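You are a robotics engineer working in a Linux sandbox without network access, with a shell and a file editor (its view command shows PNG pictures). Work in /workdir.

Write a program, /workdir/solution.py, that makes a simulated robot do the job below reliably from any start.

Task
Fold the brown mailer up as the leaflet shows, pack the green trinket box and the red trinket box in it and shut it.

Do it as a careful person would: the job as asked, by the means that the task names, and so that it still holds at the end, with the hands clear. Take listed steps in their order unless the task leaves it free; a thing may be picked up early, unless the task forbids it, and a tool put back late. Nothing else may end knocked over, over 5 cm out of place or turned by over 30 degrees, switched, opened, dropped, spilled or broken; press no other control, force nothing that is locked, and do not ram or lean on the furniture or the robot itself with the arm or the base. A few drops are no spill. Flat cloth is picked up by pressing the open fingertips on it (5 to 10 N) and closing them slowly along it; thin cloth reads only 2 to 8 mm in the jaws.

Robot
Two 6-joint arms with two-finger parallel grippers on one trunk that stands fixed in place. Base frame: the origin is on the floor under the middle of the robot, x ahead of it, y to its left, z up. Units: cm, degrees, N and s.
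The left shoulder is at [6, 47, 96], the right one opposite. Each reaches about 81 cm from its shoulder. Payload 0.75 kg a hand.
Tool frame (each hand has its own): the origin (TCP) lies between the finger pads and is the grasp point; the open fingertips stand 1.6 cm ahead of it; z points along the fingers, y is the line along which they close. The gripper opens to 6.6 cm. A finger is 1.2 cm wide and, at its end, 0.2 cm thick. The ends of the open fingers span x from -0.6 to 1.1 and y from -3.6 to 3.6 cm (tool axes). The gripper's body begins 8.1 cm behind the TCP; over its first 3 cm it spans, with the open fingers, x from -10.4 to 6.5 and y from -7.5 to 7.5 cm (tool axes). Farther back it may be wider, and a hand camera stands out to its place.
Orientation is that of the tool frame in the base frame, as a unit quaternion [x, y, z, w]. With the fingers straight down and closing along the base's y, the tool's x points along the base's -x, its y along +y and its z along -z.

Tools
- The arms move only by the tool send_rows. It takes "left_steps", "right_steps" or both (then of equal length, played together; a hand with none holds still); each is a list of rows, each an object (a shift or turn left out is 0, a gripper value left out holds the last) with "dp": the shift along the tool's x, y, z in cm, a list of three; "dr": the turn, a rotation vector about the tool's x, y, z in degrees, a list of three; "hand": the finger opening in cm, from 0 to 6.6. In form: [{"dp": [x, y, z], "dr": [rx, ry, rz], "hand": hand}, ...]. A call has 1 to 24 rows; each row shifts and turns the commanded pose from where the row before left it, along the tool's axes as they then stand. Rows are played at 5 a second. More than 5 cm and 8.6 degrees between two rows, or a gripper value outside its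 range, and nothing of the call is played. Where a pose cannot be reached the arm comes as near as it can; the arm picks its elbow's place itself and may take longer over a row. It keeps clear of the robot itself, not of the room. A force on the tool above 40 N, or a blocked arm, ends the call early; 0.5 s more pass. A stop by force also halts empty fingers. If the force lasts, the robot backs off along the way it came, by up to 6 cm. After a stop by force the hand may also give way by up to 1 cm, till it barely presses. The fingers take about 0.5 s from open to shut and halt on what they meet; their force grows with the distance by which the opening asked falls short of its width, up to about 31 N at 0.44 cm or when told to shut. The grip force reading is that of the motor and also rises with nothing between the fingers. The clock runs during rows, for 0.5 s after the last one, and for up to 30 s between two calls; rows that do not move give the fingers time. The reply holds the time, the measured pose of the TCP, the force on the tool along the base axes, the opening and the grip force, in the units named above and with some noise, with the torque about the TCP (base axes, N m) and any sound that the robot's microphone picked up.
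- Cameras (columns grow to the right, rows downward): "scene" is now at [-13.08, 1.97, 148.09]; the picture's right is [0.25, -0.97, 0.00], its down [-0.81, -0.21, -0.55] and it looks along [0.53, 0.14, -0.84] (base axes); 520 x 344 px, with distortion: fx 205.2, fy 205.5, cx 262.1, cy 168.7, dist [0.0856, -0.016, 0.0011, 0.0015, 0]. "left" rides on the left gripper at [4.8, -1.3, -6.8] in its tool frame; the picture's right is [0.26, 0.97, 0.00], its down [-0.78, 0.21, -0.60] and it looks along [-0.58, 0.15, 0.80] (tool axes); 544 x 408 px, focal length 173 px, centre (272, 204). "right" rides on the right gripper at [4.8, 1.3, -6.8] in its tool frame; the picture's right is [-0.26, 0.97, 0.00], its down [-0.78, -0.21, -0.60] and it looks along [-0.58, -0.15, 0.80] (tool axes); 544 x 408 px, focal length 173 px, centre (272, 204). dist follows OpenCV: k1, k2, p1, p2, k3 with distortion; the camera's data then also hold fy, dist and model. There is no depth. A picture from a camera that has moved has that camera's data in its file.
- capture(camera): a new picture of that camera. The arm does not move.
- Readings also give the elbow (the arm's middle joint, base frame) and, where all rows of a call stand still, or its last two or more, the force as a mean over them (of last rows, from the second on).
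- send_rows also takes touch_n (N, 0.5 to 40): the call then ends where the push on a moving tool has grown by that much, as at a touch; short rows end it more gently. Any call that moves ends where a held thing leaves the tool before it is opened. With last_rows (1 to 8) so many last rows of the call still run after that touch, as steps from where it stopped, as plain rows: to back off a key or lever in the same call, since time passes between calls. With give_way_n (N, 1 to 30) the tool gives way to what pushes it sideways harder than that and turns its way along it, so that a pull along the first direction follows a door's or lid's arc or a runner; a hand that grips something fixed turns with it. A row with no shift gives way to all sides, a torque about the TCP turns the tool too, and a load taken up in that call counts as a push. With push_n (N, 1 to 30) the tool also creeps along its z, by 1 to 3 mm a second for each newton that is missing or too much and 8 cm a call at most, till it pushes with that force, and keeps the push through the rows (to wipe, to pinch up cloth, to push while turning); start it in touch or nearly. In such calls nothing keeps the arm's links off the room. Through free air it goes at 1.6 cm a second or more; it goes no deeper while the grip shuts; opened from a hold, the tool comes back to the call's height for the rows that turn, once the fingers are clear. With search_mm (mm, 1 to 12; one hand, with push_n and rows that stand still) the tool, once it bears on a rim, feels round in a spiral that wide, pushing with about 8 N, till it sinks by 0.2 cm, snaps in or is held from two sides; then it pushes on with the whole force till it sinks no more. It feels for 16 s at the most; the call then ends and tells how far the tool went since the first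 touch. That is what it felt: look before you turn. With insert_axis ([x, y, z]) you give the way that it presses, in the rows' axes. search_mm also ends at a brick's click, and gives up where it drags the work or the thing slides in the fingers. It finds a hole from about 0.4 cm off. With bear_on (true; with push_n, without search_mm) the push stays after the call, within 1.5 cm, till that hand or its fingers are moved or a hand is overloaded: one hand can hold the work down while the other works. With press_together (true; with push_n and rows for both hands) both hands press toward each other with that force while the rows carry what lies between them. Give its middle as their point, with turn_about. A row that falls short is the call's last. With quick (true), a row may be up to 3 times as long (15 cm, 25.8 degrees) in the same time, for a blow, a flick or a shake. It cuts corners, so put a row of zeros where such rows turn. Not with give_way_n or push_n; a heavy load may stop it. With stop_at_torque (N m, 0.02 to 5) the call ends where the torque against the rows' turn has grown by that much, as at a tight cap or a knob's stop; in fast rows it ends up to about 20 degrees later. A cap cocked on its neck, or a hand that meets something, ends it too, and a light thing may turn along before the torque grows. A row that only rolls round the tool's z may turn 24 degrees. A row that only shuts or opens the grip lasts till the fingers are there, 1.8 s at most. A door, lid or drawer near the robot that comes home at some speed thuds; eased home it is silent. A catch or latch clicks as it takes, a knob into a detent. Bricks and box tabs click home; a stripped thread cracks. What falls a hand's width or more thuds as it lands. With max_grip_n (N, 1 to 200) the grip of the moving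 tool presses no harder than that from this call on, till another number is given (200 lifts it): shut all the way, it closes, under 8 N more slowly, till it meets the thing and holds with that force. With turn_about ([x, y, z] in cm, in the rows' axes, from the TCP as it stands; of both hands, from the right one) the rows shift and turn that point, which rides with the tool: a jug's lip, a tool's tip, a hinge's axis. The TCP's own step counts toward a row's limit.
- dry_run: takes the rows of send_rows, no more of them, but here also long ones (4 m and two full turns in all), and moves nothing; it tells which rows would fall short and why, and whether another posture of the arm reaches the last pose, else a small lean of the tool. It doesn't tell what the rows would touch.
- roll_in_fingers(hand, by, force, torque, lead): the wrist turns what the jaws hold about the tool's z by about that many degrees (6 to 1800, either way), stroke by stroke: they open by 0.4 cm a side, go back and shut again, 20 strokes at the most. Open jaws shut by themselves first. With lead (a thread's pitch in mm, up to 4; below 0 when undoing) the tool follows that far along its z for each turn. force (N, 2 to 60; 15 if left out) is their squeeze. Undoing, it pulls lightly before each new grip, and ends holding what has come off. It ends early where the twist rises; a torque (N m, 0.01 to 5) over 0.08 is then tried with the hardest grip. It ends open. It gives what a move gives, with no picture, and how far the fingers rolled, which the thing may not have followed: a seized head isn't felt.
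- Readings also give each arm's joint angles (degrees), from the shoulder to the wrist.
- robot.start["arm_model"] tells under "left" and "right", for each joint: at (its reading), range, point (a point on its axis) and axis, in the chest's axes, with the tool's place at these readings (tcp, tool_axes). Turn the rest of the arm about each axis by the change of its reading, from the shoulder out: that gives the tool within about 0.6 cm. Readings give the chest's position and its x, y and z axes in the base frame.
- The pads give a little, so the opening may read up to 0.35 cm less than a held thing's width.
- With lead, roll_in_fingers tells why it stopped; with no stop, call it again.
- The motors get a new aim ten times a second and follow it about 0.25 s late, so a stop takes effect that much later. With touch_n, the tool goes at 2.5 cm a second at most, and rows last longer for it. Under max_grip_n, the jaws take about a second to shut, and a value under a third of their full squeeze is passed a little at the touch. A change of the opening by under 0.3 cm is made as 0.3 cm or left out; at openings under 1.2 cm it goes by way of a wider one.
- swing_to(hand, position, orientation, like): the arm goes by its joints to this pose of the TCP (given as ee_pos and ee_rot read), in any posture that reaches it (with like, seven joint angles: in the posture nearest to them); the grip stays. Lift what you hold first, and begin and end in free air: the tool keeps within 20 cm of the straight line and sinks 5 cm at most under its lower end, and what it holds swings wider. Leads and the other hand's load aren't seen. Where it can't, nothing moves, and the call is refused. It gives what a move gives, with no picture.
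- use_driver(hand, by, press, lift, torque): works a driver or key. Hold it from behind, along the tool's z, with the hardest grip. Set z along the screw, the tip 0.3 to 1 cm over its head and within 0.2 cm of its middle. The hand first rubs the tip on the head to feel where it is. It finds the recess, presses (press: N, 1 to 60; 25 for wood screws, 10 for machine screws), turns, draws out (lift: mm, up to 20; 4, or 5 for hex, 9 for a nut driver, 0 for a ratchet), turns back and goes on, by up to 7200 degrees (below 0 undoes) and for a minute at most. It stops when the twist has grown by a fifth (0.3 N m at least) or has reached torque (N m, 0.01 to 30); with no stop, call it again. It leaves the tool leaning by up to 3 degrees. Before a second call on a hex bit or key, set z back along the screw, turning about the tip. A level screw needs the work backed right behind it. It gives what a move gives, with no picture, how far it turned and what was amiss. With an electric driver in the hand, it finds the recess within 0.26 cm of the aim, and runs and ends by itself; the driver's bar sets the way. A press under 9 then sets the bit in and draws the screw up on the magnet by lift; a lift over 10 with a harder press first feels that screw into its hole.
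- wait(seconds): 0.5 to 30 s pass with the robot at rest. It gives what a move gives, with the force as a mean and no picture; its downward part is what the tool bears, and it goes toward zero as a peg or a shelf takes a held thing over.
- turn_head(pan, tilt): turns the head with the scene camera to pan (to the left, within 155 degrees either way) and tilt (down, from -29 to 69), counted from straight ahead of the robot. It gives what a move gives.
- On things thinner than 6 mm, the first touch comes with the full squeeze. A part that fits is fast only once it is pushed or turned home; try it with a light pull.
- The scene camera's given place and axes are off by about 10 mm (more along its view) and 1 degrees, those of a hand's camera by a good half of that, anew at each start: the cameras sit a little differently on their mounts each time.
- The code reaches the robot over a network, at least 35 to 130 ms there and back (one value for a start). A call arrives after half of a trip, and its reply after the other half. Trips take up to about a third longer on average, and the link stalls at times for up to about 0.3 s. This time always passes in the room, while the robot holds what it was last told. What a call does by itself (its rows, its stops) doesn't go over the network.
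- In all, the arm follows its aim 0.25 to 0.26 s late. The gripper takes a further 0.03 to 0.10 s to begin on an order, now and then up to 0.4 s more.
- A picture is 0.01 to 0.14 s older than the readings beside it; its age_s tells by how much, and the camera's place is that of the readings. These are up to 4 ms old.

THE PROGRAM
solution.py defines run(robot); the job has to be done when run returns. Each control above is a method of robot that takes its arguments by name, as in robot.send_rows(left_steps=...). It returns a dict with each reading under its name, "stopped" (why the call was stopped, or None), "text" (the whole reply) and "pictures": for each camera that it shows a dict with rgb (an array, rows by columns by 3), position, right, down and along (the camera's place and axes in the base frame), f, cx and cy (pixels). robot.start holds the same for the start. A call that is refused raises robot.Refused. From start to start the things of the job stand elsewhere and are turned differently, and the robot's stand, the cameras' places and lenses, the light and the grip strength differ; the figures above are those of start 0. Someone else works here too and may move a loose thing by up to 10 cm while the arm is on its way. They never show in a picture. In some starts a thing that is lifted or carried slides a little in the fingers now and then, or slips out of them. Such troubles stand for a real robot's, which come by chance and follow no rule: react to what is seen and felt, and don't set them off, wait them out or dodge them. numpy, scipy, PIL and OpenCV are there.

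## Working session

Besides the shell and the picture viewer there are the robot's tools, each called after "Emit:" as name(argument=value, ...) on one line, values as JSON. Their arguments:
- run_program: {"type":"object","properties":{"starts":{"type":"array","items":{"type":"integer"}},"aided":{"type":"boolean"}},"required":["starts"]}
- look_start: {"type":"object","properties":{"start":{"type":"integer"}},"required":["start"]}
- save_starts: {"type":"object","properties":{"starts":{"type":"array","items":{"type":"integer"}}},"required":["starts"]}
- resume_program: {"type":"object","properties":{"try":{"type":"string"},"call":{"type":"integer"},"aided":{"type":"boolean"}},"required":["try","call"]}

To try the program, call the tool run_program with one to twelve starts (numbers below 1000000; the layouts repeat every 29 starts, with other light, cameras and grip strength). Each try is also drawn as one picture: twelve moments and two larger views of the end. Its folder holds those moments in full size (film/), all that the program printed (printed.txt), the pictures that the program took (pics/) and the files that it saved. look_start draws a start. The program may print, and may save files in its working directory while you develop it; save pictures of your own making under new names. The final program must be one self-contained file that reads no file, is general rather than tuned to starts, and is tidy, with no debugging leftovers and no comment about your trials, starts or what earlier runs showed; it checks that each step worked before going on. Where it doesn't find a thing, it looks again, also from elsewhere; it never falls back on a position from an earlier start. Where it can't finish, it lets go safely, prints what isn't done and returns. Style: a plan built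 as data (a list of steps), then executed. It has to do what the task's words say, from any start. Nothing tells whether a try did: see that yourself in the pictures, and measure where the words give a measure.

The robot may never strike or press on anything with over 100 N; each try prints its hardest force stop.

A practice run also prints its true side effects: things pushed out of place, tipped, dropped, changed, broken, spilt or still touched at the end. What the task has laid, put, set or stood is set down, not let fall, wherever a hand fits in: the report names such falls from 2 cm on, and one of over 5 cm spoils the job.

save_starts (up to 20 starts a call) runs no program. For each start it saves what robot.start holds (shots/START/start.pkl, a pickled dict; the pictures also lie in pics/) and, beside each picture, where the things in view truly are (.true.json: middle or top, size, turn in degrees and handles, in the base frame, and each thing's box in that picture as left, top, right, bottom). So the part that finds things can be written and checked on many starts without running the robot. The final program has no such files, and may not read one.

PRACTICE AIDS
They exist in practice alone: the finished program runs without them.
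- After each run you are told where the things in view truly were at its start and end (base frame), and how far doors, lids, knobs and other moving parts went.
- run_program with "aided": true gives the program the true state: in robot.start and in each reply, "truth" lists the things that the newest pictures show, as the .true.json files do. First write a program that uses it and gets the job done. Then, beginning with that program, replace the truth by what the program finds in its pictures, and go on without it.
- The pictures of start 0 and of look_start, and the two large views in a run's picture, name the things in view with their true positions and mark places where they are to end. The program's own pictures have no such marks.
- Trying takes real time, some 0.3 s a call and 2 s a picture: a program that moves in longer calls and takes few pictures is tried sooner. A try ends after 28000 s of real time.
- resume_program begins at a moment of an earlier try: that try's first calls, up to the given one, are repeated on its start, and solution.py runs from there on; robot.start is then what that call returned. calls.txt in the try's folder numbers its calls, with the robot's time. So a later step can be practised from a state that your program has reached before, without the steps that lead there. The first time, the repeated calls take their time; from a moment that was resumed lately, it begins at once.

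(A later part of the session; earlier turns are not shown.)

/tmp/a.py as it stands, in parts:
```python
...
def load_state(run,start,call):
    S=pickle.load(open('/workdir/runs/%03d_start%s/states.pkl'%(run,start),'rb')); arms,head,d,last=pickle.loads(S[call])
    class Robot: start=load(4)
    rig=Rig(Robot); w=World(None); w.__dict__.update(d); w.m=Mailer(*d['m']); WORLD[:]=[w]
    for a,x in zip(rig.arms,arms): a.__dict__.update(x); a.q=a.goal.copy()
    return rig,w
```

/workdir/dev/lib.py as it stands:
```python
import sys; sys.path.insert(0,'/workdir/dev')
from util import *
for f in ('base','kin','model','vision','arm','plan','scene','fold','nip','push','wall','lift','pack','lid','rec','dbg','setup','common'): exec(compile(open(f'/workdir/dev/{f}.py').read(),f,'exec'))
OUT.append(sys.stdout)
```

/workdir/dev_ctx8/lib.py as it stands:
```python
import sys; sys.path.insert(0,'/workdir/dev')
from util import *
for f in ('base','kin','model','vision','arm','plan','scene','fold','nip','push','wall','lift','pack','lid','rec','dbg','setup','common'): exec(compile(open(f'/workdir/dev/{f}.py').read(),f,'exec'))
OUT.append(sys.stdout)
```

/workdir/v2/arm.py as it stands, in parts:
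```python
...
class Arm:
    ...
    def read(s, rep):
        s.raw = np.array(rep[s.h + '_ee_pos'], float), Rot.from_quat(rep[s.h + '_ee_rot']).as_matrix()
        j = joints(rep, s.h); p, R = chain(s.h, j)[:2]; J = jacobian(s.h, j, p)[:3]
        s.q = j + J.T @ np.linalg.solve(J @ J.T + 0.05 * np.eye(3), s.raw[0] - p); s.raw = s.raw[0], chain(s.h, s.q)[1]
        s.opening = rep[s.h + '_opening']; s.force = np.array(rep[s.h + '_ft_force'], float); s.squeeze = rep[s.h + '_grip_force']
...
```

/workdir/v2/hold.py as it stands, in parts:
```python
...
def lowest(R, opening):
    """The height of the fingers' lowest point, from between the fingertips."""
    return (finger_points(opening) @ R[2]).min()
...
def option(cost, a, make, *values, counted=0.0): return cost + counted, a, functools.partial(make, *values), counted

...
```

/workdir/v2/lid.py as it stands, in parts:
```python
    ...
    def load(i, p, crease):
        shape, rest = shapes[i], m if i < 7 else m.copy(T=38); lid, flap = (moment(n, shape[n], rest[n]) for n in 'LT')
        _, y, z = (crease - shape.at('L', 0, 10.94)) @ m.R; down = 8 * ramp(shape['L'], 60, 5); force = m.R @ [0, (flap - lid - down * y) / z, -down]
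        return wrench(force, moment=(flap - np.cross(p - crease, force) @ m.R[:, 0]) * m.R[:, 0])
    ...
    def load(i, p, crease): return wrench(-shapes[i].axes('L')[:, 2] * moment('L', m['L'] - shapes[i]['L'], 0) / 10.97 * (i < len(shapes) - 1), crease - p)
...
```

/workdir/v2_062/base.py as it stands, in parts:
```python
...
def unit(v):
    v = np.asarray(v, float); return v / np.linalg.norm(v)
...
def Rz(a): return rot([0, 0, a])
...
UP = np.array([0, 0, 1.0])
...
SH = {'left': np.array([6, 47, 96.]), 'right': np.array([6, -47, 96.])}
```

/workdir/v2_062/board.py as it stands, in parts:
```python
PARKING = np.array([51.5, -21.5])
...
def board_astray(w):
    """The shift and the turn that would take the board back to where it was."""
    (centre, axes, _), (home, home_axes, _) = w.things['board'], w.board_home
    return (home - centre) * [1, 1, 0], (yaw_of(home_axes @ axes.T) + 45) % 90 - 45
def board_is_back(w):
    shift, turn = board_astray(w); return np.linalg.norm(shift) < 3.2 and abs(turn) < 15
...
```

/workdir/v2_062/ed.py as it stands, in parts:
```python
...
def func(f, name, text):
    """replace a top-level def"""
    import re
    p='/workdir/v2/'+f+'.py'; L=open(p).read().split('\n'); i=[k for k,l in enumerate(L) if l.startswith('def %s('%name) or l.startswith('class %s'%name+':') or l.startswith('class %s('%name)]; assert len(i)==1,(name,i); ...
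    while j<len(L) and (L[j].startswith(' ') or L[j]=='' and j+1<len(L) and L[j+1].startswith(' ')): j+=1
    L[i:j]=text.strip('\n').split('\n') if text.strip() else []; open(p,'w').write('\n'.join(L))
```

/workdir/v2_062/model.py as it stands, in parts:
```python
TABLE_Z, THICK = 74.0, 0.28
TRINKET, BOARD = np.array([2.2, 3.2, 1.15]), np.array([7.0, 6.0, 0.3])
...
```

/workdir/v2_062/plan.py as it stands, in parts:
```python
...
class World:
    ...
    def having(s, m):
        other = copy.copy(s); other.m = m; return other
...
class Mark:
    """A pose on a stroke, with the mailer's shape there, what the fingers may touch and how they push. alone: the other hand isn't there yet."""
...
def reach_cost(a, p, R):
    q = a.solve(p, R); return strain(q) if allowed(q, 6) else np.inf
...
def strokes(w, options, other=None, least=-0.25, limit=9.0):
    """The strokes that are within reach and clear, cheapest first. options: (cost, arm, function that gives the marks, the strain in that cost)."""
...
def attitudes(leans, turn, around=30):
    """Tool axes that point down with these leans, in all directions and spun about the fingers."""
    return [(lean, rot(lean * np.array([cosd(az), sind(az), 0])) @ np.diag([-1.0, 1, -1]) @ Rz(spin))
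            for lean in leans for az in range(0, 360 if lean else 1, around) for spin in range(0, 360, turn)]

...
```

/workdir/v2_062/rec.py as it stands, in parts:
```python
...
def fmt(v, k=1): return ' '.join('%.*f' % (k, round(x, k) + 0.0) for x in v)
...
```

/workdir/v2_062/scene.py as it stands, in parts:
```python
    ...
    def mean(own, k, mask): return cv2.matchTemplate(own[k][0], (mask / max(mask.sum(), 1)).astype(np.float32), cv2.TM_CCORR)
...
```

```bash
cd /workdir; cat v2/rec.py; cat s2.sh; cat /tmp/a.py; cat /tmp/pb.py; cat v2/ed.py
```

```text
import pickle, time, traceback, base64, sys
np.set_printoptions(precision=2, suppress=True, linewidth=200)
LOG = []; OUT = []; HEARD = []; WORLD = []; BASE = [0]; LOOKS = []; TRUTH = {}; SEEN = {}; T0 = time.time(); STATES = {}
RESUME = []; STOP = None; STEPS = [999]; OVERRIDE = False; DETAIL = True
def log(*a):
    if not OUT: OUT.append(open('out.txt', 'w', buffering=1))
    print(*a, file=OUT[0])
def record(rig, rep):
    HEARD.extend(l for l in rep.get('text', '').split('\n') if any(x in l.lower() for x in ('sound', 'hear', 'click', 'thud')))
    TRUTH.update({t['name']: dict(t, stamp=len(LOG)) for t in rep.get('truth', [])})
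    LOG.append(({k: v for k, v in rep.items() if k not in ('text', 'pictures')}, {a.h: (a.q.copy(), getattr(a, 'goal', None)) for a in rig.arms}))
def save_log():
    log('END calls %d real %.0f s cpu %.0f s' % (len(LOG), time.time() - T0, time.process_time())); pickle.dump(LOG, open('log.pkl', 'wb')); pickle.dump(LOOKS, open('looks.pkl', 'wb')); pickle.dump(STATES, open('states.pkl', 'wb'))
SHORT = {'front wall': 'F', 'back wall': 'B', 'lid': 'L', 'tuck flap': 'T'}
for _s in ('left', 'right'):
    for _n, _a in [('front ear', 'fe'), ('back ear', 'be'), ('outer wall', 'o'), ('wall top', 't'), ('inner wall', 'i'), ('lid wing', 'w')]:
        SHORT[_s + ' ' + _n] = _s[0] + _a
def angles(full=False):
    T = {t['name'].replace('brown mailer', '').strip() or 'floor': t for t in TRUTH.values()}
    new = {SHORT[n]: t['now'] for n, t in sorted(T.items()) if n in SHORT and abs(t['now'] - (0 if full else SEEN.get(SHORT[n], 0))) > (2.4 if full else 1.4)}; SEEN.update(new)
    s = ' '.join('%s=%.0f' % x for x in new.items())
    if 'floor' in T:
        f = T['floor']; x = np.r_[f['centre'][:2], f['yaw'] / 8, f['tilt'] / 8]
        if full or abs(x - SEEN.get('floor', 0)).max() > 0.12: SEEN['floor'] = x; s += ' |%s %.0f' % (fmt(f['centre'][:2]), f['yaw']) + (' t%d' % f['tilt'] if f['tilt'] else '')
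    return s
def fmt(v, k=1): return ' '.join('%.*f' % (k, round(x, k) + 0.0) for x in v)
def trace(rig, a, tag='', shoot=False):
    if not DETAIL and not shoot: return
    ACTED[0] = len(LOG)
    m = WORLD[0].m; p, R = a.pose(); g, G = a.pose(a.goal); o = m.pos * [1, 1, 0] + TABLE_Z * UP
    log('    %s %s%d [%s] e[%s] F[%s] o%.1f g%.0f' % (tag, a.h[0], BASE[0] + len(LOG) - 1, fmt((p - o) @ m.R), fmt((p - g) @ m.R * 10, 0), fmt(a.force @ m.R, 0), a.opening, a.squeeze), angles(), *HEARD); HEARD.clear()
def plain(m): return m.pos.copy(), m.R.copy(), m.ang.copy()
def state_of(rig, w):
    return pickle.dumps(([{k: getattr(a, k) for k in ('zero', 'base', 'tip', 'cam_p', 'cam_R', 'sag', 'side', 'load', 'goal', 'planted', 'cmd')} for a in rig.arms], rig.head, dict(w.__dict__, m=plain(w.m)), [plain(x) for x in LAST]))
def checkpoint(rig, w): STATES[BASE[0] + len(LOG) - 1] = state_of(rig, w)
def resumed(robot):
    if RESUME: robot.start = robot.wait(seconds=0.5)
def restore(rig, w):
    WORLD[:] = [w]
    if not RESUME: return False
    states = [(c, pickle.loads(base64.b64decode(x))) for c, x in RESUME]
    call, (arms, rig.head, d, last) = min(states, key=lambda s: sum(abs(x['goal'] - a.q).sum() for a, x in zip(rig.arms, s[1][0])))
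    BASE[0] = call + 1; w.__dict__.update(d); w.m = Mailer(*d['m']); LAST[:] = [Mailer(*x) for x in last]; w.tries.clear()
    for a, x in zip(rig.arms, arms): a.__dict__.update(x)
    rig.picture('scene')
    return True
def stop_here(step, w):
    STEPS[0] -= 1
    return STEPS[0] <= 0 or STOP and STOP in step.what and step.done(w)
def pack_view(v):
    return dict(png=cv2.imencode('.png', v.rgb)[1], f=v.f, c=v.c, dist=v.dist, eye=v.eye.copy(), axes=v.axes.copy(), info=v.info, hidden=cv2.imencode('.png', v.hidden)[1], h=v.arm and v.arm.h)
def unpack_view(d):
    v = View(dict(rgb=cv2.imdecode(d['png'], 1), f=d['f'][0], fy=d['f'][1], cx=d['c'][0] + 0.5, cy=d['c'][1] + 0.5, dist=d['dist']), d['eye'], d['axes']); v.info = d['info']; v.hidden = cv2.imdecode(d['hidden'], 0); v.arm = d['h']; v.classify()
    return v
LAST = []; ACTED = [0]
def truth_prior(w, since):
    fresh = [t for t in TRUTH.values() if t['stamp'] >= since]; base = LAST[0].copy() if LAST else w.m.copy(); base.ang = w.m.ang.copy()
    t = true_mailer(fresh, base); m = (LAST[1] if LAST else w.m).copy(); m.ang = t.ang.copy()
    if LAST: m.pos = m.pos + m.R @ LAST[0].R.T @ (t.pos - LAST[0].pos); m.R = t.R @ LAST[0].R.T @ m.R
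    return t, m, [SHORT[n] for n in (x['name'].replace('brown mailer', '').strip() for x in fresh) if n in SHORT]
def watched(rig, w, views, doubt, kind, work):
    entry = dict(kind=kind, call=BASE[0] + len(LOG) - 1, views=[pack_view(v) for v in views], m=plain(w.m), doubt=doubt, truth=dict(TRUTH), things=dict(w.things), packed=set(w.packed), edge=w.edge); LOOKS.append(entry)
    before = w.m; ok = work(); entry['got'] = entry['best'] = plain(w.m)
    if kind == 'still': return ok
    if not TRUTH:
        log('  =>' if kind == 'look' else '    glance', *['%s=%.0f' % (n, w.m[n]) for n in NAMES[1:] if (abs(w.m[n]) > 3 if kind == 'look' else abs(w.m[n] - before[n]) > 3)], '|%s %.0f' % (fmt(w.m.pos[:2]), w.m.yaw), [int(v.support) for v in views]); return ok
    t, prior, fresh = truth_prior(w, ACTED[0] + 2 if kind == 'look' else len(LOG) - 5); d = w.m.ang - prior.ang; off = np.r_[(w.m.pos - prior.pos)[:2], w.m.yaw - prior.yaw]; entry['fresh'] = fresh
    wrong = abs(d).max() > 12 or abs(off * [1, 1, 0.25]).max() > 0.8; support = [int(v.support) for v in views]
    if wrong and OVERRIDE:
        m = fit(prior, views, {'*': 1.5})[0]; m.ang = (m.ang + prior.ang) / 2; w.m = Mailer(m.pos, Rz(m.yaw), m.ang); ok = True
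    entry['best'] = w.m.pos.copy(), w.m.R.copy(), prior.ang
    if kind == 'look' and abs(off * [1, 1, 0.25]).max() < 0.8: LAST[:] = t, w.m.copy()
    log('  =>' if kind == 'look' else '    glance', angles(kind == 'look'), '| fit', fmt(off), support, *['%s%+.0f' % (n, x) for n, x in zip(NAMES, d) if abs(x) > 3], 'WRONG' * int(wrong))
    return ok
def against_truth(w, name, c, yaw):
    t = TRUTH.get(name + ' trinket box')
    if not t: return '[%s] %.0f' % (fmt(c), yaw)
    if not LAST: return '[%s] %.0f true [%s] %.0f' % (fmt(c), yaw, fmt(t['centre']), t['yaw'])
    A = LAST[1].R @ LAST[0].R.T; e = LAST[1].pos + A @ (np.array(t['centre']) - LAST[0].pos); e[2] = t['centre'][2]
    return 'err [%s] %.0f in mailer [%s] %.0f tilt %s' % (fmt(c - e), (yaw - t['yaw'] - yaw_of(A) + 90) % 180 - 90, fmt((e - w.m.pos) @ w.m.R), (t['yaw'] + yaw_of(A) - w.m.yaw + 90) % 180 - 90, t.get('tilt'))
def keep_view(w, v): LOOKS.append(dict(kind='trinket', call=BASE[0] + len(LOG) - 1, views=[pack_view(v)], m=plain(w.m), truth=dict(TRUTH), things=dict(w.things)))
def overlay(v, m, k=2):
    im = cv2.resize(v.rgb, None, fx=k, fy=k, interpolation=cv2.INTER_CUBIC)
    ix, u, n, behind = outline(v, m.frames())
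    for p, bh in zip(u, behind): cv2.circle(im, tuple(np.round((p + .5) * k - .5).astype(int).tolist()), 1, (0, 0, 255) if bh else (255, 0, 0), -1)
    return im
def true_mailer(truth, m=None):
    T = {t['name'].replace('brown mailer', '').strip() or 'floor': t for t in truth}
    m = Mailer([0, 0, 0], np.eye(3)) if m is None else m.copy()
    if 'floor' in T: m.pos = np.r_[T['floor']['centre'][:2], TABLE_Z + THICK / 2]; m.R = Rz(T['floor']['yaw'])
    for n, t in T.items():
        if n in SHORT: m[SHORT[n]] = t['now']
    if 'floor' in T and T['floor']['tilt'] == 0:
        fl = [(np.array(t['centre'][:2]), n) for n, t in T.items() if n in SHORT and not np.any(abs(m.ang[LINEAGE[IDX[SHORT[n]]]]) > 1)]
        if len(fl) > 3:
            CEN = dict(F=(0, -8.3), B=(0, 8.3), L=(0, 16.44), T=(0, 24.2), rfe=(10.46, -8.17), rbe=(10.46, 8.17), ro=(11, 0), rt=(13.98, 0), ri=(16.9, 0), rw=(9.13, 16.55))
            CEN.update({'l' + k[1:]: (-x, y) for k, (x, y) in list(CEN.items()) if k[0] == 'r'})
            A = np.array([complex(*CEN[SHORT[n]]) for p, n in fl] + [0]); B = np.array([complex(*p) for p, n in fl] + [complex(*m.pos[:2])])
            r = ((B - B.mean()) * np.conj(A - A.mean())).sum(); r /= abs(r); c = B.mean() - r * A.mean()
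            m.pos[:2] = c.real, c.imag; m.R = Rz(np.degrees(np.angle(r)))
    return m
def describe(w, s):
    m = w.m; k = s.marks[1]; h = s.hold
    log('  plan', s.arm.h, 'cost %.1f gap %.2f z[%s] x[%s]' % (s.cost, s.gap, fmt(k.R[:, 2] @ m.R), fmt(k.R[:, 0] @ m.R)), 'hold [%s] z[%s]' % (fmt((h.marks[-1].p - m.pos) @ m.R), fmt(h.marks[-1].R[:, 2] @ m.R)) if h else '')
def why(w, options, other=None, top=3):
    out = []; fails = {}
    for cost, a, make, counted in options:
        marks = make(); qs = joints_for(a, marks)
        if not qs:
            for i, k in enumerate(marks):
                q = a.solve(k.p, k.R); bad = 'far' if q is None else ','.join('q%d' % j for j in range(6) if not LIMITS[j, 0] <= q[j] <= LIMITS[j, 1])
                if bad: fails[a.h[0] + str(i) + bad] = fails.get(a.h[0] + str(i) + bad, 0) + 1; break
            continue
        P = [Posture(a, q, k.opening) for k, q in zip(marks, qs)]
        G = [(g, i, n) for i, (k, p) in enumerate(zip(marks, P)) for n, g in zip(['table', 'card', 'forearm'] + list(w.things), w.gaps(p, cloud_of(k.m), k.touch))] + [(p.apart(other), i, 'other') for i, (k, p) in enumerate(zip(marks, P)) if other and not k.alone]
        g, i, n = min(G)
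        if n == 'card':
            k = marks[i]; X, own = cloud_of(k.m); f, b = hand_gaps((X - k.p) @ k.R, k.opening); f = np.where([NAMES[j] in k.touch for j in own], 9, f - 0.4); b = b - 0.7
            n = ('finger-' + NAMES[own[f.argmin()]]) if f.min() < b.min() else 'body-' + NAMES[own[b.argmin()]]
        out.append((-min(g, 0.3) * 10 + cost - counted + max(map(strain, qs)), '%s c%.1f s%.1f gap %.2f mark %d %s z[%s] x[%s] last z[%s]' % (a.h, cost - counted, max(map(strain, qs)), g, i, n, fmt(marks[1].R[:, 2] @ w.m.R), fmt(marks[1].R[:, 0] @ w.m.R), fmt(marks[-1].R[:, 2] @ w.m.R))))
    log('  ', len(out), 'reachable;', str(fails)[:100])
    for _, s in sorted(out)[:top]: log('   ', s)
#!/bin/bash
# terse summary: steps (count) and troubles
for d in /workdir/runs/$1*; do echo "--- $(basename $d)"; python3 - $d <<'PY'
import sys,re
out=[];last=None
for l in open(sys.argv[1]+'/out.txt'):
    l=re.sub(' +',' ',l.strip())
    if l.startswith('##'):
        a=l.split(); key=''.join(x[0] for x in a[1:-1] if x not in('the','a'))[:5]
        out.append('%s@%s'%(a[1]+'-'+key[1:],a[-1]) if key!=last else '+'+a[-1]); last=key
    elif re.match('TROUBLE|NOROOM|GIVE|MOVED|HELD|\w*Error',l): out.append('{%s}'%l.replace('TROUBLE ','').replace('there is ','')[:48])
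    elif l.startswith('END'): out.append(l)
    elif l.startswith('place') and not out[-1].endswith('P'): out[-1]+='P'
    elif 'WRONG' in l: out.append('<%s>'%l.split('fit')[1].replace('WRONG','').strip()[:60])
print(' '.join(out))
PY
done
exec(open('/workdir/v2/lib.py').read())
def load_state(run,start,call):
    S=pickle.load(open('/workdir/runs/%03d_start%s/states.pkl'%(run,start),'rb')); arms,head,d,last=pickle.loads(S[call])
    class Robot: start=load(4)
    rig=Rig(Robot); w=World(None); w.__dict__.update(d); w.m=Mailer(*d['m']); WORLD[:]=[w]
    for a,x in zip(rig.arms,arms): a.__dict__.update(x); a.q=a.goal.copy()
    return rig,w
import glob,re,pickle,numpy as np
from scipy.spatial.transform import Rotation as Rot
for d in sorted(glob.glob('/workdir/runs/06[24]_start*')):
    t=open(d+'/out.txt').read()
    if '## put the board back' not in t: continue
    L=pickle.load(open(d+'/log.pkl','rb')); t=t[t.index('## put the board back'):]
    for m in re.finditer(r'astray ([-\d.]+) ([-\d.]+) 0.0 ([-\d.]+)\n  plan (\w+) cost ([\d.]+).*\n    on .(\d+).*F\[(.*?)\].*\n(?:    drawn .(\d+).*e\[(.*?)\] F\[(.*?)\].*\n.*\n    astray \[(.*?)\] (.*))?',t):
        s=np.array([float(m[1]),float(m[2]),0]); R=Rot.from_quat(L[int(m[6])][0][m[4]+'_ee_rot']).as_matrix(); z=R[:,2]
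        print(d[14:],m[4][0],'cost',m[5],'shift %.0f turn %s'%(np.linalg.norm(s),m[3]),'lean %.0f fwd %.2f yz %.2f'%(np.degrees(np.arccos(-z[2])),z@s/np.linalg.norm(s),R[2,1]),'F0',m[7],'| e',m[9],'F',m[10],'left',m[11],m[12])
def sub(f, a, b, n=1):
    p='/workdir/v2/'+f+'.py'; s=open(p).read()
    assert s.count(a)>=1, ('missing', f, a[:60])
    assert n==0 or s.count(a)==n, ('count', s.count(a), f, a[:60])
    open(p,'w').write(s.replace(a,b))
def func(f, name, text):
    """replace a top-level def"""
    import re
    p='/workdir/v2/'+f+'.py'; L=open(p).read().split('\n'); i=[k for k,l in enumerate(L) if l.startswith('def %s('%name) or l.startswith('class %s'%name+':') or l.startswith('class %s('%name)]; assert len(i)==1,(name,i); i=i[0]; j=i+1
    while j<len(L) and (L[j].startswith(' ') or L[j]=='' and j+1<len(L) and L[j+1].startswith(' ')): j+=1
    L[i:j]=text.strip('\n').split('\n') if text.strip() else []; open(p,'w').write('\n'.join(L))
```

```bash
cd /workdir; python3 /tmp/pb.py | cut -c1-150; cat v2/lib.py; ls shots | wc -l; python3 - <<'E'
import json,glob
f=sorted(glob.glob('/workdir/shots/4/pics/*scene*.true.json')+glob.glob('/workdir/shots/4/*scene*.true.json')); print(f)
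d=json.load(open(f[0])); 
for t in (d if isinstance(d,list) else d.get('things',d)):
    if 'mailer' not in t['name']: print(t)
E
```

```text
062_start0 r cost 1.8 shift 13 turn 0.0 lean 27 fwd 0.43 yz -0.04 F0 1 -7 12 | e -1 2 4 F 2 -9 10 left -0.25 -0.25  0.   0.0
062_start11 r cost 1.3 shift 9 turn 0.0 lean 16 fwd 0.15 yz -0.09 F0 2 -7 6 | e -2 -2 -1 F 5 -7 6 left 0.25 0.   0.   0.0
062_start12 r cost 1.1 shift 11 turn 0.0 lean 18 fwd 0.10 yz -0.29 F0 0 1 3 | e -2 -4 -2 F 5 -6 5 left 0. 0. 0. 0.0
062_start16 r cost 1.2 shift 16 turn 0.0 lean 17 fwd 0.17 yz -0.15 F0 1 -3 7 | e 4 3 0 F 5 -7 8 left -0.5  0.   0.  0.0
062_start18 r cost 1.7 shift 8 turn 0.0 lean 27 fwd 0.44 yz -0.05 F0 2 -6 9 | e -2 -1 -1 F 4 -9 8 left -0.25  0.    0.   0.0
062_start22 r cost 1.9 shift 11 turn 2.999999999999993 lean 16 fwd 0.28 yz 0.25 F0 1 -3 9 | e 1 -2 -1 F 2 -9 10 left 0.5  0.25 0.   2.999999999999993
062_start25 r cost 1.6 shift 17 turn -3.0 lean 28 fwd 0.45 yz 0.24 F0 1 -2 4 | e 3 0 -1 F 2 -3 6 left 0.  0.5 0.  -3.0
062_start26 r cost 1.9 shift 13 turn 6.0 lean 29 fwd 0.46 yz -0.45 F0 -1 -3 5 | e 0 0 -2 F 5 -8 6 left -0.25  0.    0.   3.000000000000007
062_start6 r cost 1.6 shift 8 turn -6.0 lean 30 fwd 0.47 yz 0.16 F0 3 -2 10 | e 2 -1 1 F 3 -9 9 left 0.25 0.5  0.   -3.0
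064_start30 r cost 1.5 shift 16 turn -9.0 lean 28 fwd 0.37 yz 0.15 F0 2 -3 6 | e 1 -2 -2 F 6 -5 7 left -0.75 -0.    0.   -3.000000000000014
064_start33 r cost 1.5 shift 12 turn 0.0 lean 31 fwd 0.45 yz -0.22 F0 1 -1 5 | e -2 -3 -3 F 5 -6 7 left  0.25 -0.25  0.   0.0
064_start34 r cost 1.6 shift 7 turn 0.0 lean 30 fwd 0.50 yz -0.00 F0 1 -2 10 | e -2 -2 2 F 1 -9 9 left  0.25 -0.25  0.   0.0
064_start36 r cost 1.2 shift 11 turn -14.999999999999986 lean 14 fwd 0.22 yz 0.08 F0 0 -1 9 | e 2 -2 0 F 4 -9 9 left 0.5  0.25 0.   -9.000000000000007
064_start38 r cost 2.0 shift 13 turn 3.000000000000007 lean 29 fwd 0.47 yz -0.08 F0 1 -3 6 | e -3 -1 -1 F 4 -7 7 left  0. -0.  0. 0.0
064_start39 r cost 5.0 shift 21 turn -6.0 lean 43 fwd 0.65 yz 0.14 F0 0 -4 7 | e None F None left None None
064_start39 r cost 5.0 shift 21 turn -6.0 lean 43 fwd 0.65 yz 0.57 F0 0 -3 5 | e 11 1 -7 F 10 -10 11 left 0. 0. 0. 0.0
064_start42 r cost 2.2 shift 14 turn 2.999999999999993 lean 28 fwd 0.35 yz -0.21 F0 0 -4 9 | e 4 -1 0 F 4 -9 11 left 0.25 0.75 0.   2.999999999999993
064_start44 r cost 1.1 shift 9 turn 0.0 lean 14 fwd 0.23 yz 0.04 F0 2 -5 9 | e 0 -1 1 F 5 -7 9 left 0. 0. 0. 0.0
064_start48 r cost 1.1 shift 12 turn -9.0 lean 17 fwd 0.13 yz 0.29 F0 0 1 2 | e 0 -3 -3 F 5 -6 8 left 0.   1.25 0.   -6.0
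064_start50 r cost 1.6 shift 12 turn 0.0 lean 30 fwd 0.46 yz 0.44 F0 1 -3 8 | e 0 -3 0 F 1 -9 10 left 0.25 0.25 0.   0.0
064_start53 r cost 1.9 shift 15 turn 0.0 lean 27 fwd 0.45 yz 0.21 F0 2 -7 12 | e 0 1 2 F 5 -8 9 left 0. 0. 0. 0.0
064_start56 r cost 1.6 shift 18 turn 0.0 lean 30 fwd 0.34 yz 0.11 F0 1 -6 11 | e 1 0 1 F 3 -7 10 left -2.25  1.    0.   0.0
import sys,time; sys.path.insert(0,'/workdir/v2')
from util import *
for f in open('/workdir/v2/PARTS').read().split():
    try: src=open(f'/workdir/v2/{f}.py').read()
    except FileNotFoundError: continue
    exec(compile(src,f'/workdir/v2/{f}.py','exec'))
OUT.append(sys.stdout)
29
['/workdir/shots/4/pics/000_scene.true.json']
{'name': 'green trinket box', 'centre': [57.3, -11.4, 75.7], 'size': [4.4, 6.4, 2.3], 'yaw': 76.0, 'tilt': 0, 'foot_top_z': [74.6, 76.9], 'box': [250, 108, 259, 121]}
{'name': 'red trinket box', 'centre': [59.2, -4.3, 75.7], 'size': [4.4, 6.4, 2.3], 'yaw': 76.0, 'tilt': 0, 'foot_top_z': [74.6, 76.9], 'box': [235, 107, 245, 120]}
```

```bash
cd /workdir; cat v2/fold.py
```

```text
def curled(m, side, outer, rolled):
    """The mailer with a side flap's outer wall at one angle, and its two upper creases bent by rolled in all."""
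    top = min(max(m[side + 't'], rolled / 2, rolled - 12), 95)
    return m.copy(**{side + 'o': outer, side + 't': top, side + 'i': rolled - top}, **{side + ear: max(m[side + ear], outer) for ear in ('fe', 'be')})
def inward(m, name): return m.R[:, 1] if name == 'F' else -hand_of(name) * m.R[:, 0]
def on_flap(name, r, along):
    """The point of the blank that lies r beyond a flap's crease."""
    return (along, -5.65 - r) if name == 'F' else (hand_of(name) * (r + (8.0 if name[-1] == 'e' else 14.3)), along)
def lying(m, name):
    """Whether a flap's edge is too near the table for a fingertip to get under it."""
    return m.at(name, *on_flap(name, FLAP, LIFT_SPOTS[name[-1]][0]))[2] < TABLE_Z + 1.1
def rolled_in(m, side): return m[side + 'o'] > 75 and m[side + 't'] + m[side + 'i'] > 160

FLAP = 5.31
LIFT_SPOTS = {'F': (-2.1, 2.1, -4.5, 4.5), 'e': (7.9,), 'i': (0.0, -0.8, 0.8)}
PRY_FORCE = {'F': 14.5, 'e': 7, 'i': 11}
CARRY_FORCE = {'F': 8, 'e': 6, 'i': 7.5}
SIDE_CURL = (2, 3), (5, 8), (9, 13), (14, 21), (20, 30), (27, 36), (35, 41), (46, 46), (58, 51), (70, 56), (82, 62)
def hook_point(R, d, opening):
    """The lowest point on the inner edge of the fingertip that pushes along d, from between the fingertips."""
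    return np.r_[(R @ [0, -np.sign(R[:, 1] @ d) * opening / 2, 0.1])[:2], lowest(R, opening)]
def lift_options(rig, m, name, top, flat):
    """The inner face of a finger takes a flap by its edge and carries it round: off the table if it lies flat, else to the angle top."""
    side, d, squeeze = name[0], inward(m, name), (PRY_FORCE if flat else CARRY_FORCE)[name[-1]]
    if name[-1] == 'i':
        hinges = side + 'o', side + 't', name
        shapes = [curled(m, side, outer, max(rolled, m[name] + m[side + 't'])) for outer, rolled in SIDE_CURL if m[side + 'o'] < outer <= (35 if flat else top)]
    else:
        hinges = name,; angles = (5, 11, 18, 27, 36, 44) if flat else [t for t in (20, 30, 42, 55, 70, 85, 100, 115, 130, 143, 155) if t < top - 4] + [top]
        shapes = [m.copy(**{name: t}) for t in angles if t > m[name] + 2]
    def make(R, y):
        finger = -np.sign(R[:, 1] @ d); edge = m.at(name, *on_flap(name, FLAP, y), -THICK / 2); lap = 0 if flat else min(1.3, edge[2] - TABLE_Z - 0.15)
        grab = lambda shape: shape.at(name, *on_flap(name, FLAP, y), -THICK / 2) + lap * R[:, 2] / -R[2, 2] + 0.095 * lap * d
        wide = 6.0 if flat else 3.6; start = grab(m) - 0.5 * d - hook_point(R, d, wide) + (TABLE_Z - edge[2]) * flat * UP; touch = (*hinges, 'table')
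        marks = [Mark(start - 0.3 * d - 2.5 * R[:, 2], R, wide, m), Mark(start, R, wide, m, touch)]; hook = hook_point(R, d, 3.6)
        for shape in shapes:
            slope = sum(shape[n] for n in hinges); radius = FLAP - lap - (1.0 if name == 'F' else 1.7) * ramp(slope, 75, 115) + lap * ramp(slope, 75, 115)
            along = shape.at(name, *on_flap(name, 0, y)) - shape.at(name, *on_flap(name, 1, y))
            p = bearing(shape, name, *on_flap(name, radius, y), R, 3.6, finger) if slope > 68 and not flat else grab(shape) - hook
            force = bending_force(m, shape, hinges, shape.at(name, *on_flap(name, FLAP if slope < 68 else radius, y)))
            force += along * max(0, squeeze - force @ d) * (ramp(slope, 75, 30) if flat else ramp(slope, 70, 10))
            marks.append(Mark(p, R, 3.6, shape, touch, wrench(force, hook)))
        return marks
    leans = (0, 5, -5, 10, -10) if flat else (0, 10, -10, 20, -20, 28, -28)
    for (k, y), a, lean, more, flip in itertools.product(enumerate(LIFT_SPOTS[name[-1]][:2 if flat else 4]), rig.arms, leans, (0, 4) if name == 'F' else (0,), (1, -1)):
        R = rot(lean * d) @ rot(-((5.5 if flat else 12) + more) * np.cross(UP, d)) @ frame(-UP, y=d * flip)
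        yield option(0.2 * k + (lean / (8 if flat else 20)) ** 2 + more / 3, a, make, R, y)
def far_wall_holds(m, side):
    """Holds on the finished wall opposite to a side, or on the floor near it."""
    away = -hand_of(side); return holds(m, [(0.1 * abs(y), away * 7.9, y) for y in (0, -2)] + [(0.3, away * x, -0.5) for x in (0, 3)])
def plan_lift(rig, w, name, top):
    m, away, flat = w.m, -hand_of(name), lying(w.m, name)
    if name == 'F': holders = holds(m, [(0.1 * y, 0, y) for y in (1.5, 2.5)] if flat else [(0.2 * abs(x), x, 1.5) for x in (-6.5, -4, -2, 0, 2, 4, 6.5)])
    elif name[-1] == 'e': holders = holds(m, [(0.05 * x + 0.1 * (8 - y), away * x, y) for x in (1, 4, 6.5) for y in (8, 4)])
    elif rolled_in(m, 'lr'[away > 0]): holders = far_wall_holds(m, name)
    else: holders = holds(m, [(0.1 * (x + 3), away * x, y) for x in (-1, 1, 3) for y in (-1.5, 0.5)], [(0.6 + 0.1 * x, away * x) for x in (2.2, 4)])
    return choose_pair(rig, w, lift_options(rig, m, name, top, flat), holders)
def tip_height(a):
    p, R = a.pose(); return p[2] + lowest(R, round(a.opening, 1))
def find_edge(rig, a, b, mark, d, squeeze):
    """Set a fingertip on the table outside the card's edge and close it against that, keeping it down on the table. Returns how far the hand is off its plan."""
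    rig.move(a, [(mark.p + 0.6 * UP, mark.R)], speed=1.0); rig.settle(a); rig.move(a, [(mark.p - 0.25 * UP, mark.R, None, -UP)], speed=0.3); trace(rig, a, 'land')
    p, R = a.pose(); table, down = tip_height(a), 3.5; rig.press(a, -down * UP)
    for force, opening in ((2, 5.2), (3, 4.4), (3, 3.6), (4, 2.8), ((squeeze + 4) / 2, 0), (squeeze, 0)):
        above = tip_height(a) - table; down += min(3, 25 * max(0, above - 0.03)); p[2] = table - lowest(R, round(max(opening, a.opening - 0.8), 1))
        rig.play({a: rig.rows(a, [(p, R, opening, force * d - down * UP)]), b: [braced(b, force * d)]}, max_grip_n=max(1.5, force / 2)); trace(rig, a, 'close %.2f %.1f' % (tip_height(a) - table, down))
        if a.opening < 1.2: raise Trouble('the finger missed the edge')
    return min(0.2, table - TABLE_Z) * UP + ((p - mark.p) @ d + 0.7) * d
def pry(rig, a, b, marks, d, squeeze):
    """The gripper's own force limit keeps the finger against the card's edge while the arm lifts it."""
    shift = find_edge(rig, a, b, marks[1], d, squeeze)
    rig.move(a, [(k.p + shift, k.R, None, k.load) for k in marks[2:]], speed=0.5); trace(rig, a, 'pry', True)
    k = marks[-1]; lag = k.p[2] + shift[2] - a.pose()[0][2]
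    if lag > 0.4: rig.move(a, [(k.p + shift + lag * UP, k.R, None, k.load)], speed=0.5); trace(rig, a, 'more', True)
    p, R = a.pose(); a.goal = a.q.copy()
    rig.play({a: rig.rows(a, [(p, R, min(6.6, a.opening + 0.6)), (p - 1.2 * d, R), (p - 1.2 * d + 3 * UP, R)], 1.5), b: [braced(b, 0 * d)]}, max_grip_n=200)
def crease_hard(rig, a, mark, d):
    """Bear down on the front wall, which its flat ears hold up, till the fingertip is as low as the mark."""
    load = 20
    for _ in range(6):
        rig.press(a, load * (0.25 * d - UP)); trace(rig, a, 'hard', True); load = min(32, load + 0.6 * (27 - np.linalg.norm(a.force)))
        if a.pose()[0][2] < mark.p[2] + 0.1: break
    a.goal = a.q.copy()
def lift(rig, w, stroke, name, top):
    a, b, d, flat = stroke.arm, stroke.hold.arm, inward(w.m, name), lying(w.m, name); hold_down(rig, w, stroke.hold, 24)
    marks = beside(rig, w, stroke, lambda m: lift_options(rig, m, name, top, flat)); start = marks[1]
    if flat: pry(rig, a, b, marks, d, PRY_FORCE[name[-1]])
    else:
        rig.move(a, [start], speed=1.0); rig.settle(a); first = Mark(start.p + 0.55 * d, start.R, start.opening, w.m, (), marks[2].load * [1, 1, 0, 0, 0, 0])
        follow(rig, a, [first] + [k for k in marks[2:] if k.m['F'] < 150], 5, holder=b)
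        if name == 'F': crease_hard(rig, a, marks[-1], d)
        ease_back(rig, a, [k for k in marks[2:] if k.m[name[0] + 'o' if name[-1] == 'i' else name] > springs_to(top) - 14], b); withdraw(rig, a, -d, -d + 5 * UP)
    let_go(rig, stroke.hold)

def round_options(rig, m, name, spot, shapes, turns, leans, steepest=0.45):
    """The shut fingers take a small flap round by its outer face. turns: (cost, function from first tool axes and shape to tool axes)."""
    rest = m[name]; normals = np.array([shape.axes(name)[:, 2] for shape in shapes]); ends = [0, len(shapes) // 2, -1]
    def make(first, turn):
        marks = []
        for shape, normal in zip(shapes, normals):
            R = turn(first, shape); touch = (name, PANELS[name][0]) if shape[name] > 150 else (name,)
            marks.append(Mark(bearing(shape, name, *spot, R), R, 0, shape, touch, normal * moment(name, shape[name], rest) / 3.55))
        start, R = marks[0].p - 0.75 * normals[0], marks[0].R
        return [Mark(start - 3.8 * R[:, 2], R, 0, m), Mark(start, R, 0, m)] + marks
    for lean, R in attitudes(leans, 30, 20):
        R = m.R @ R
        for cost, turn in turns if -R[:, 2] @ normals[0] < steepest else ():
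            axes = [turn(R, shapes[i]) for i in ends]; against = max(-A[:, 2] @ normals[i] for A, i in zip(axes, ends))
            for a in rig.arms if against < steepest else ():
                effort = reach_cost(a, shapes[0].at(name, *spot), axes[0])
                if effort < 3: effort = max(effort, reach_cost(a, shapes[-1].at(name, *spot), axes[-1]))
                if effort < 3: yield option(cost + (lean / 68) ** 2 + 3 * max(0, against) ** 2, a, make, R, turn, counted=effort)
def angles_to(rest, top, step): return np.linspace(rest, top, max(1, math.ceil((top - rest) / step)) + 1)
def ear_options(rig, m, ear):
    front, sx, fast = ear[1] == 'f', hand_of(ear), bool(held_fast(m)); wall = lambda t: {'F': max(86, m['F'])} if front else {'B': m['B'] + (min(m['B'], 18) - m['B']) * ramp(t, 100, 175) * (not fast)}
    shapes = [m.copy(**{ear: t}, **wall(t)) for t in angles_to(m[ear], 158 if fast and not front else 174, 18)]
    turns = [(swing / 150, lambda R, shape, swing=swing: Rz(-sx * swing * ramp(shape[ear], 45, 174)) @ R) for swing in ((0,) if front else (0, 25, 50))]
    return round_options(rig, m, ear, (sx * 11.7, -8.1) if front else (sx * 11.9, 9.2), shapes, turns, (0, 14, 28, 42, 54) if front else (20, 28, 36, 44, 52, 60), 0.45 if front else 0.64)
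def plan_ear(rig, w, ear):
    away = -hand_of(ear)
    if ear[1] == 'f': holders = holds(w.m, wall=[(0.1 * x, away * x) for x in (2.2, 4.2, 6)])
    elif held_fast(w.m): holders = far_wall_holds(w.m, ear)
    else: holders = holds(w.m, [(0.08 * abs(x - 1), away * x, y) for x in (-1, 2, 5) for y in (-2, 1)])
    return choose_pair(rig, w, ear_options(rig, w.m, ear), holders)
def push_round(rig, w, stroke, name, options, force):
    a, b = stroke.arm, stroke.hold.arm; hold_down(rig, w, stroke.hold, force); marks = beside(rig, w, stroke, options)
    rig.move(a, [marks[1]], speed=1.5); follow(rig, a, marks[2:], 5, holder=b)
    ease_back(rig, a, [k for k in marks[2:] if k.m[name] > 68], b); withdraw(rig, a, -5 * a.pose()[1][:, 2]); let_go(rig, stroke.hold)
def fold_ear(rig, w, stroke, ear): push_round(rig, w, stroke, ear, lambda m: ear_options(rig, m, ear), 22)

def back_options(a, m, ear, helped=False):
    """The jaws take a back ear as a handle, swing the back wall up by it and press the ear down on the floor. helped: the other hand holds the floor."""
    spot = hand_of(ear) * 11.0, 7.5 if helped else 8.5; rest = m['B']; touch = (ear, ear[0] + 'fe', 'floor', ear[0] + 'o', 'table')
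    def make(first, last, flip):
        marks = []
        for t in angles_to(rest, 92, 13):
            shape = m.copy(B=t, **{ear: 82}); p = shape.at(ear, *spot); _, y, z = (p - shape.at('B', 0, 5.65)) @ m.R; need = moment('B', t, rest)
            R = m.R @ rot([last + (first - last) * (92 - t) / 92, 0, 0]) @ frame(-UP, y=[flip, 0, 0])
            push = np.clip((need + 18 * y) / z, 0, 8); force = np.array([0, -push, -(18 if push else need / -y)])
            if helped: force = np.array([0, -z, y]) * need / (y * y + z * z)
            marks.append(Mark(p, R, 0.3, shape.copy(B=min(t, 88)), touch, m.R @ force if t < 91 else -(15 if helped else 24) * UP, not helped))
        k, turn = marks[-1], rot(-9 * m.R[:, 0]); p, R = m.at(ear, *spot), marks[0].R
        if not helped: marks.append(Mark(k.p + (turn - np.eye(3)) @ m.R @ [0, -3.0, 2.55] - 0.2 * m.R[:, 1], turn @ k.R, 0.3, k.m.copy(B=85), touch))
        return [Mark(p - 3.5 * R[:, 2], R, 3.5, m, alone=not helped), Mark(p, R, 3.5, m, touch, alone=not helped)] + marks
    for first, last, flip in itertools.product((-30, -20, -10, 0), (12, 16, 20, 24, 28, 35), (1, -1)):
        yield option(((last - 20) / 20) ** 2 + ((first + 30) / 30) ** 2, a, make, first, last, flip)
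def first_back_options(rig, m): return [o for a in rig.arms for o in back_options(a, m, 'lbe', True)]
def plan_back(rig, w):
    return choose_pair(rig, w, first_back_options(rig, w.m), holds(w.m, [(0.1 * x, x, y) for x in (0, 3, 6.5) for y in (-2, 0)]))
def take_back(rig, a, marks, holder=None):
    take(rig, a, marks[1]); trace(rig, a, 'grip', True)
    if a.opening < 0.08: raise Trouble('the jaws missed the ear')
    follow(rig, a, gripping(marks[2:]), 6, holder=holder); bear_down(rig, a, 24)
def raise_back(rig, w, stroke):
    a, b = stroke.arm, stroke.hold.arm; hold_down(rig, w, stroke.hold, 24); marks = beside(rig, w, stroke, lambda m: first_back_options(rig, m))
    take_back(rig, a, marks, b); ease_back(rig, a, gripping([k for k in marks[2:] if k.m['B'] > 42]), b); rig.press(b, -6 * UP); release(rig, a, 3.0, 4); let_go(rig, stroke.hold)

ROLL = (92, 80, 1), (92, 90, 1), (92, 102, 1), (92, 116, 0.75), (91, 134, 0.55), (90, 150, 0.4), (90, 180, 0.19)
FORWARD_LEANS = (0, 0), (7, 7), (-6, 3), (12, 12), (0, 18), (9, 18), (18, 18), (12, 24), (24, 24)
def roll_options(rig, m, side):
    """One fingertip rolls the inner wall over the ears while the other finger backs the outer wall. A flap that is curled already is first raised by that other finger."""
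    sx, outer, inner = hand_of(side), side + 'o', side + 'i'; d = inward(m, inner); hinges = outer, side + 't', inner; outer0, rolled0 = m[outer], m[side + 't'] + m[inner]; touch = (*hinges, side + 'fe', side + 'be')
    raising = [curled(m, side, max(angle, outer0), rolled0) for angle in (0, 65, 80, 92) if rolled0 > 66]
    stages = [] if raising else [(outer0, rolled0, 1), (0.6 * outer0 + 28, 0.6 * rolled0 + 22, 1), (72, 55, 1), (84, 68, 1)]
    stages += [stage for stage in ROLL if stage[1] > min(rolled0 - 8, 140)]; shapes = [curled(m, side, max(angle, outer0), max(rolled, rolled0)) for angle, rolled, _ in stages]
    def make(out, first, last, y, flip):
        marks = []; axes = lambda lean: m.R @ rot([0, sx * lean, 0]) @ rot([first + (last - first) * min(1, len(marks) / 5), 0, 0]) @ frame(-UP, y=[flip, 0, 0]); finger = np.sign(axes(0)[:, 1] @ d)
        for shape in raising:
            R = axes(33); force = shape.axes(outer)[:, 2] * moment(outer, shape[outer], outer0) / 4.5
            marks.append(Mark(bearing(shape, outer, sx * 12.8, y, R, 6.3, -finger), R, 6.3, shape, touch, wrench(force, -R[:, 1] * finger * 3.15)))
        for shape, (_, rolled, share) in zip(shapes, stages):
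            lean = out * share; R = axes(lean); p = bearing(shape, inner, sx * 17.9, y, R, 0.0, finger); span = min(6.5, (p - shape.at(outer, sx * 12.5, 0, -THICK / 2)) @ d / cosd(lean))
            backed = rolled > 75 and p[2] - span * sind(lean) < TABLE_Z + 4.95; span = span if backed else 6.3; tip = R[:, 1] * finger * span / 2
            force = (bending_force(m, shape, hinges, p) + 3 * d * backed) * ramp(rolled, 180, 135)
            marks.append(Mark(p - tip, R, max(span, 1.2), shape, touch, wrench(force, tip)))
        k = marks[0]; start = k.p - (0.5 * m.axes(outer)[:, 2] if raising else m.axes(inner)[:, 2] * [1, 1, 0] + 0.3 * d)
        return [Mark(start - (5 if raising else 3.5) * k.R[:, 2], k.R, k.opening, m), Mark(start, k.R, k.opening, m, touch[:3] * bool(raising))] + marks
    for a, out, (first, last), y, flip in itertools.product(rig.arms, (19, 24), FORWARD_LEANS, (0.0, -1.5), (1, -1)):
        yield option((last / 28) ** 2 + (last - first) / 60 + 0.1 * abs(y) + (24 - out) / 15, a, make, out, first, last, y, flip)
def plan_roll(rig, w, side):
    m, far = w.m, 'lr'[side == 'l']
    if rolled_in(m, far): return choose_pair(rig, w, roll_options(rig, m, side), holds(m, [(0.1 * abs(y), hand_of(far) * 7.9, y) for y in (0, -2)]))
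    return choose_pair(rig, w, roll_options(rig, m.copy(B=88, **{far + 'be': 90}), side), lambda a, stroke: back_options(a, m, far + 'be'), least=-0.7)
def squeeze_home(rig, a, mark, axis):
    """The jaws squeeze the double wall and rock. Leaning out lets the tabs creep over the floor; leaning in draws them down into their slots, till they click."""
    p, heard = np.r_[mark.p[:2], a.pose()[0][2]], rig.clicks; rig.move(a, [(p, mark.R, 0)], max_grip_n=200); rig.grip(a, 0); trace(rig, a, 'squeeze', True)
    for swing in (8, 8, 12, 8):
        if a.opening > 2.6: raise Trouble('the inner wall is caught')
        for lean, down, squeeze in ((swing, 2, 200 if a.opening > 1.1 else 2.5), (swing, 2, 200), (-3, 11, 200)):
            rig.move(a, [(p, rot(lean * axis) @ mark.R, None, -down * UP)], turn=2.5, max_grip_n=squeeze); trace(rig, a, 'rock %d' % lean, True)
        rig.move(a, [(p, rot(lean * axis) @ mark.R)])
        if rig.clicks > heard: break
def turn_ear_in(rig, b, m, ear):
    """Turn a held ear a little past square, so that it comes to rest clear of the outer wall."""
    (p, R), crease, turn = b.pose(), m.at(ear, hand_of(ear) * 8.0, 8.0), Rz(-hand_of(ear) * 14); b.goal = b.q.copy()
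    rig.move(b, [(p, R, None, -4 * UP), (crease + turn @ (p - crease), turn @ R, None, -4 * UP)], turn=4); trace(rig, b, 'turn', True)
def roll_side(rig, w, stroke, side):
    a, hold = stroke.arm, stroke.hold; b, by_ear = hold.arm, len(hold.marks) > 3; w.pressed[side] = w.clicks[side] = 0
    if by_ear:
        begin(rig, w, hold); take_back(rig, b, hold.marks[:-1]); (p, R), (pressed, eased) = b.pose(), hold.marks[-2:]
        rig.move(b, [(p + eased.p - pressed.p + 0.2 * w.m.R[:, 1], eased.R @ pressed.R.T @ R, None, -7 * UP)], speed=0.3); w.m['B'] = 87; trace(rig, b, 'hold', True)
    else: hold_down(rig, w, hold, 18)
    marks = beside(rig, w, stroke, lambda m: roll_options(rig, m.copy(B=max(m['B'], 87)), side)); rig.move(a, [marks[1]], speed=1.5)
    extra = follow(rig, a, marks[2:6], 3, holder=b, max_grip_n=200); follow(rig, a, marks[6:-1], 5, extra, holder=b)
    squeeze_home(rig, a, marks[-1], hand_of(side) * w.m.R[:, 1]); release(rig, a, 3.2, 6.5); trace(rig, a, 'open', True)
    if by_ear: turn_ear_in(rig, b, w.m, 'lr'[side == 'l'] + 'be'); release(rig, b, 2.5, 6)
    else: let_go(rig, hold)
SEAT_SPOTS = 0, -2.5, 2
def plan_seat(rig, w, side):
    spots = [(0, hand_of(side) * 7.8, SEAT_SPOTS[w.pressed[side] % 3]), (1, hand_of(side) * 7.8, -1)]
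    return choose(w, [o for a in rig.arms for o in finger_holds(a, w.m, cloud_of(w.m), spots)])
def seat(rig, w, stroke, side):
    """The shut fingers press the top of a rolled wall down till its tabs click."""
    hold_down(rig, w, stroke, min(32, 22 + 7 * w.pressed[side])); trace(rig, stroke.arm, 'seat', True); let_go(rig, stroke); w.pressed[side] += 1
def seated(w, side): return w.pressed[side] >= (1 if w.clicks[side] else len(SEAT_SPOTS) + 1)
```

```bash
cd /workdir; cp -r v2 v2_064
python3 - <<'E'
exec(open('/workdir/v2/ed.py').read())
func('board','slide_options','''
def slide_options(rig, w, names, shift, turn):
    """Fingers that lean the way they go would dig in, so they may do so only a little."""
    pivot = w.things[names[0]][0]; steps = np.linspace(0, 1, math.ceil(np.linalg.norm(shift) / 4) + 1)
    leans = [(lean, R) for lean, R in attitudes((0, 15, 28, 38, 46), 45) if lean < 30 or R[:, 2] @ unit(shift) < 0.1]
    def make(spot, R):
        marks = [Mark(pivot + t * shift + Rz(t * turn) @ (spot - pivot) - lowest(R, 0) * UP, Rz(t * turn) @ R, 0, w.m) for t in steps]
        return [Mark(marks[0].p + 3 * UP, R, 0, w.m), *marks]
    for a, (centre, _, half), share, (lean, R) in itertools.product(rig.arms, map(w.things.get, names[1:] or names), (0, 0.6), leans):
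        spot = centre + half[2] * UP + share * min(half[:2]) * unit((SH[a.h] - centre) * [1, 1, 0])
        effort = max(reach_cost(a, spot, R), reach_cost(a, spot + shift, Rz(turn) @ R))
        if effort < 4: yield option((lean / 35) ** 2 + share + abs(np.cross(spot - pivot, unit(shift))[2]) / 8, a, make, spot, R, counted=effort)
''')
E
cat > /tmp/pb2.py <<'E'
exec(open('/tmp/a.py').read())
import json
rig,w=load_state(64,39,1051)
print(w.things['board'][0], w.board_home[0], w.m.pos, w.m.yaw)
homes=[]
for s in range(29):
    d=json.load(open(f'/workdir/shots/{s}/pics/000_scene.true.json')); T=[t for t in d if 'trinket' in t['name']]
    c=np.mean([t['centre'] for t in T],0); homes.append((s,c,T[0]['yaw']))
for s,c,yaw in sorted(homes,key=lambda h:-np.linalg.norm(h[1][:2]-PARKING))[:9]:
    home=np.r_[c[:2],TABLE_Z+0.3]; w.board_home=home,Rz(yaw+90),BOARD; w.things['board']=np.r_[PARKING+[1,1],TABLE_Z+0.3],Rz(yaw+90),BOARD; out=[]
    for k in range(4):
        shift,turn=board_astray(w)
        if board_is_back(w): break
        bare=w.having(w.m); bare.things={n:b for n,b in w.things.items() if n!='board'}; got=None
        for share in (1,0.7,0.4):
            got=next(strokes(bare,slide_options(rig,w,['board'],share*shift,share*turn)),None)
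            if got: break
        if not got: out.append('NONE'); break
        R=got.marks[1].R; out.append('%s share %.1f cost %.1f lean %.0f fwd %.2f'%(got.arm.h,share,got.cost,np.degrees(np.arccos(-R[2,2])),R[:,2]@unit(shift)))
        b=w.things['board']; w.things['board']=b[0]+share*shift,b[1],b[2]
    print(s,fmt(home[:2]),out)
E
time python3 /tmp/pb2.py
```

```text
[ 56.13 -16.43  74.3 ] [60.88  4.07 74.3 ] [35.5   1.25 74.06] -79.08170931182897Traceback (most recent call last):
  File "/tmp/pb2.py", line 7, in <module>
    d=json.load(open(f'/workdir/shots/{s}/pics/000_scene.true.json')); T=[t for t in d if 'trinket' in t['name']]
                                                                                                       ~^^^^^^^^
TypeError: string indices must be integers, not 'str'

real	0m0.694s
user	0m0.726s
sys	0m0.083s
```

```bash
cd /workdir; sed -i "s/T=\[t for t in d if/T=[t for t in d['things'] if/" /tmp/pb2.py; time python3 /tmp/pb2.py; grep -h -A1 '  park' runs/06[24]_*/out.txt | grep plan | awk '{print $2,$4}' | sort | uniq -c | tr '\n' ';'
```

```text
[ 56.13 -16.43  74.3 ] [60.88  4.07 74.3 ] [35.5   1.25 74.06] -79.08170931182897
10 61.3 4.5 ['right share 0.7 cost 2.8 lean 28 fwd 0.46', 'left share 1.0 cost 3.3 lean 38 fwd -0.40']
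1 50.0 -0.1 ['right share 1.0 cost 1.8 lean 28 fwd 0.47']
27 51.6 -1.6 ['right share 1.0 cost 1.7 lean 28 fwd 0.39']
25 56.4 -3.4 ['right share 1.0 cost 1.7 lean 28 fwd 0.45']
2 58.8 -4.7 ['right share 1.0 cost 2.2 lean 28 fwd 0.46']
19 51.6 -3.4 ['right share 1.0 cost 1.2 lean 15 fwd 0.12']
13 61.3 -6.8 ['right share 1.0 cost 2.8 lean 28 fwd 0.47']
9 60.4 -7.0 ['right share 1.0 cost 2.3 lean 28 fwd 0.47']
16 54.4 -5.4 ['right share 1.0 cost 1.4 lean 15 fwd 0.16']
      4 right 0.2;      6 right 0.3;      3 right 0.4;      4 right 0.5;      2 right 0.6;      1 right 0.8;      1 right 0.9;      1 right 1.0;      1 right 1.2;      1 right 1.3;      1 right 2.2;
real	0m2.987s
user	0m3.125s
sys	0m0.048s
```

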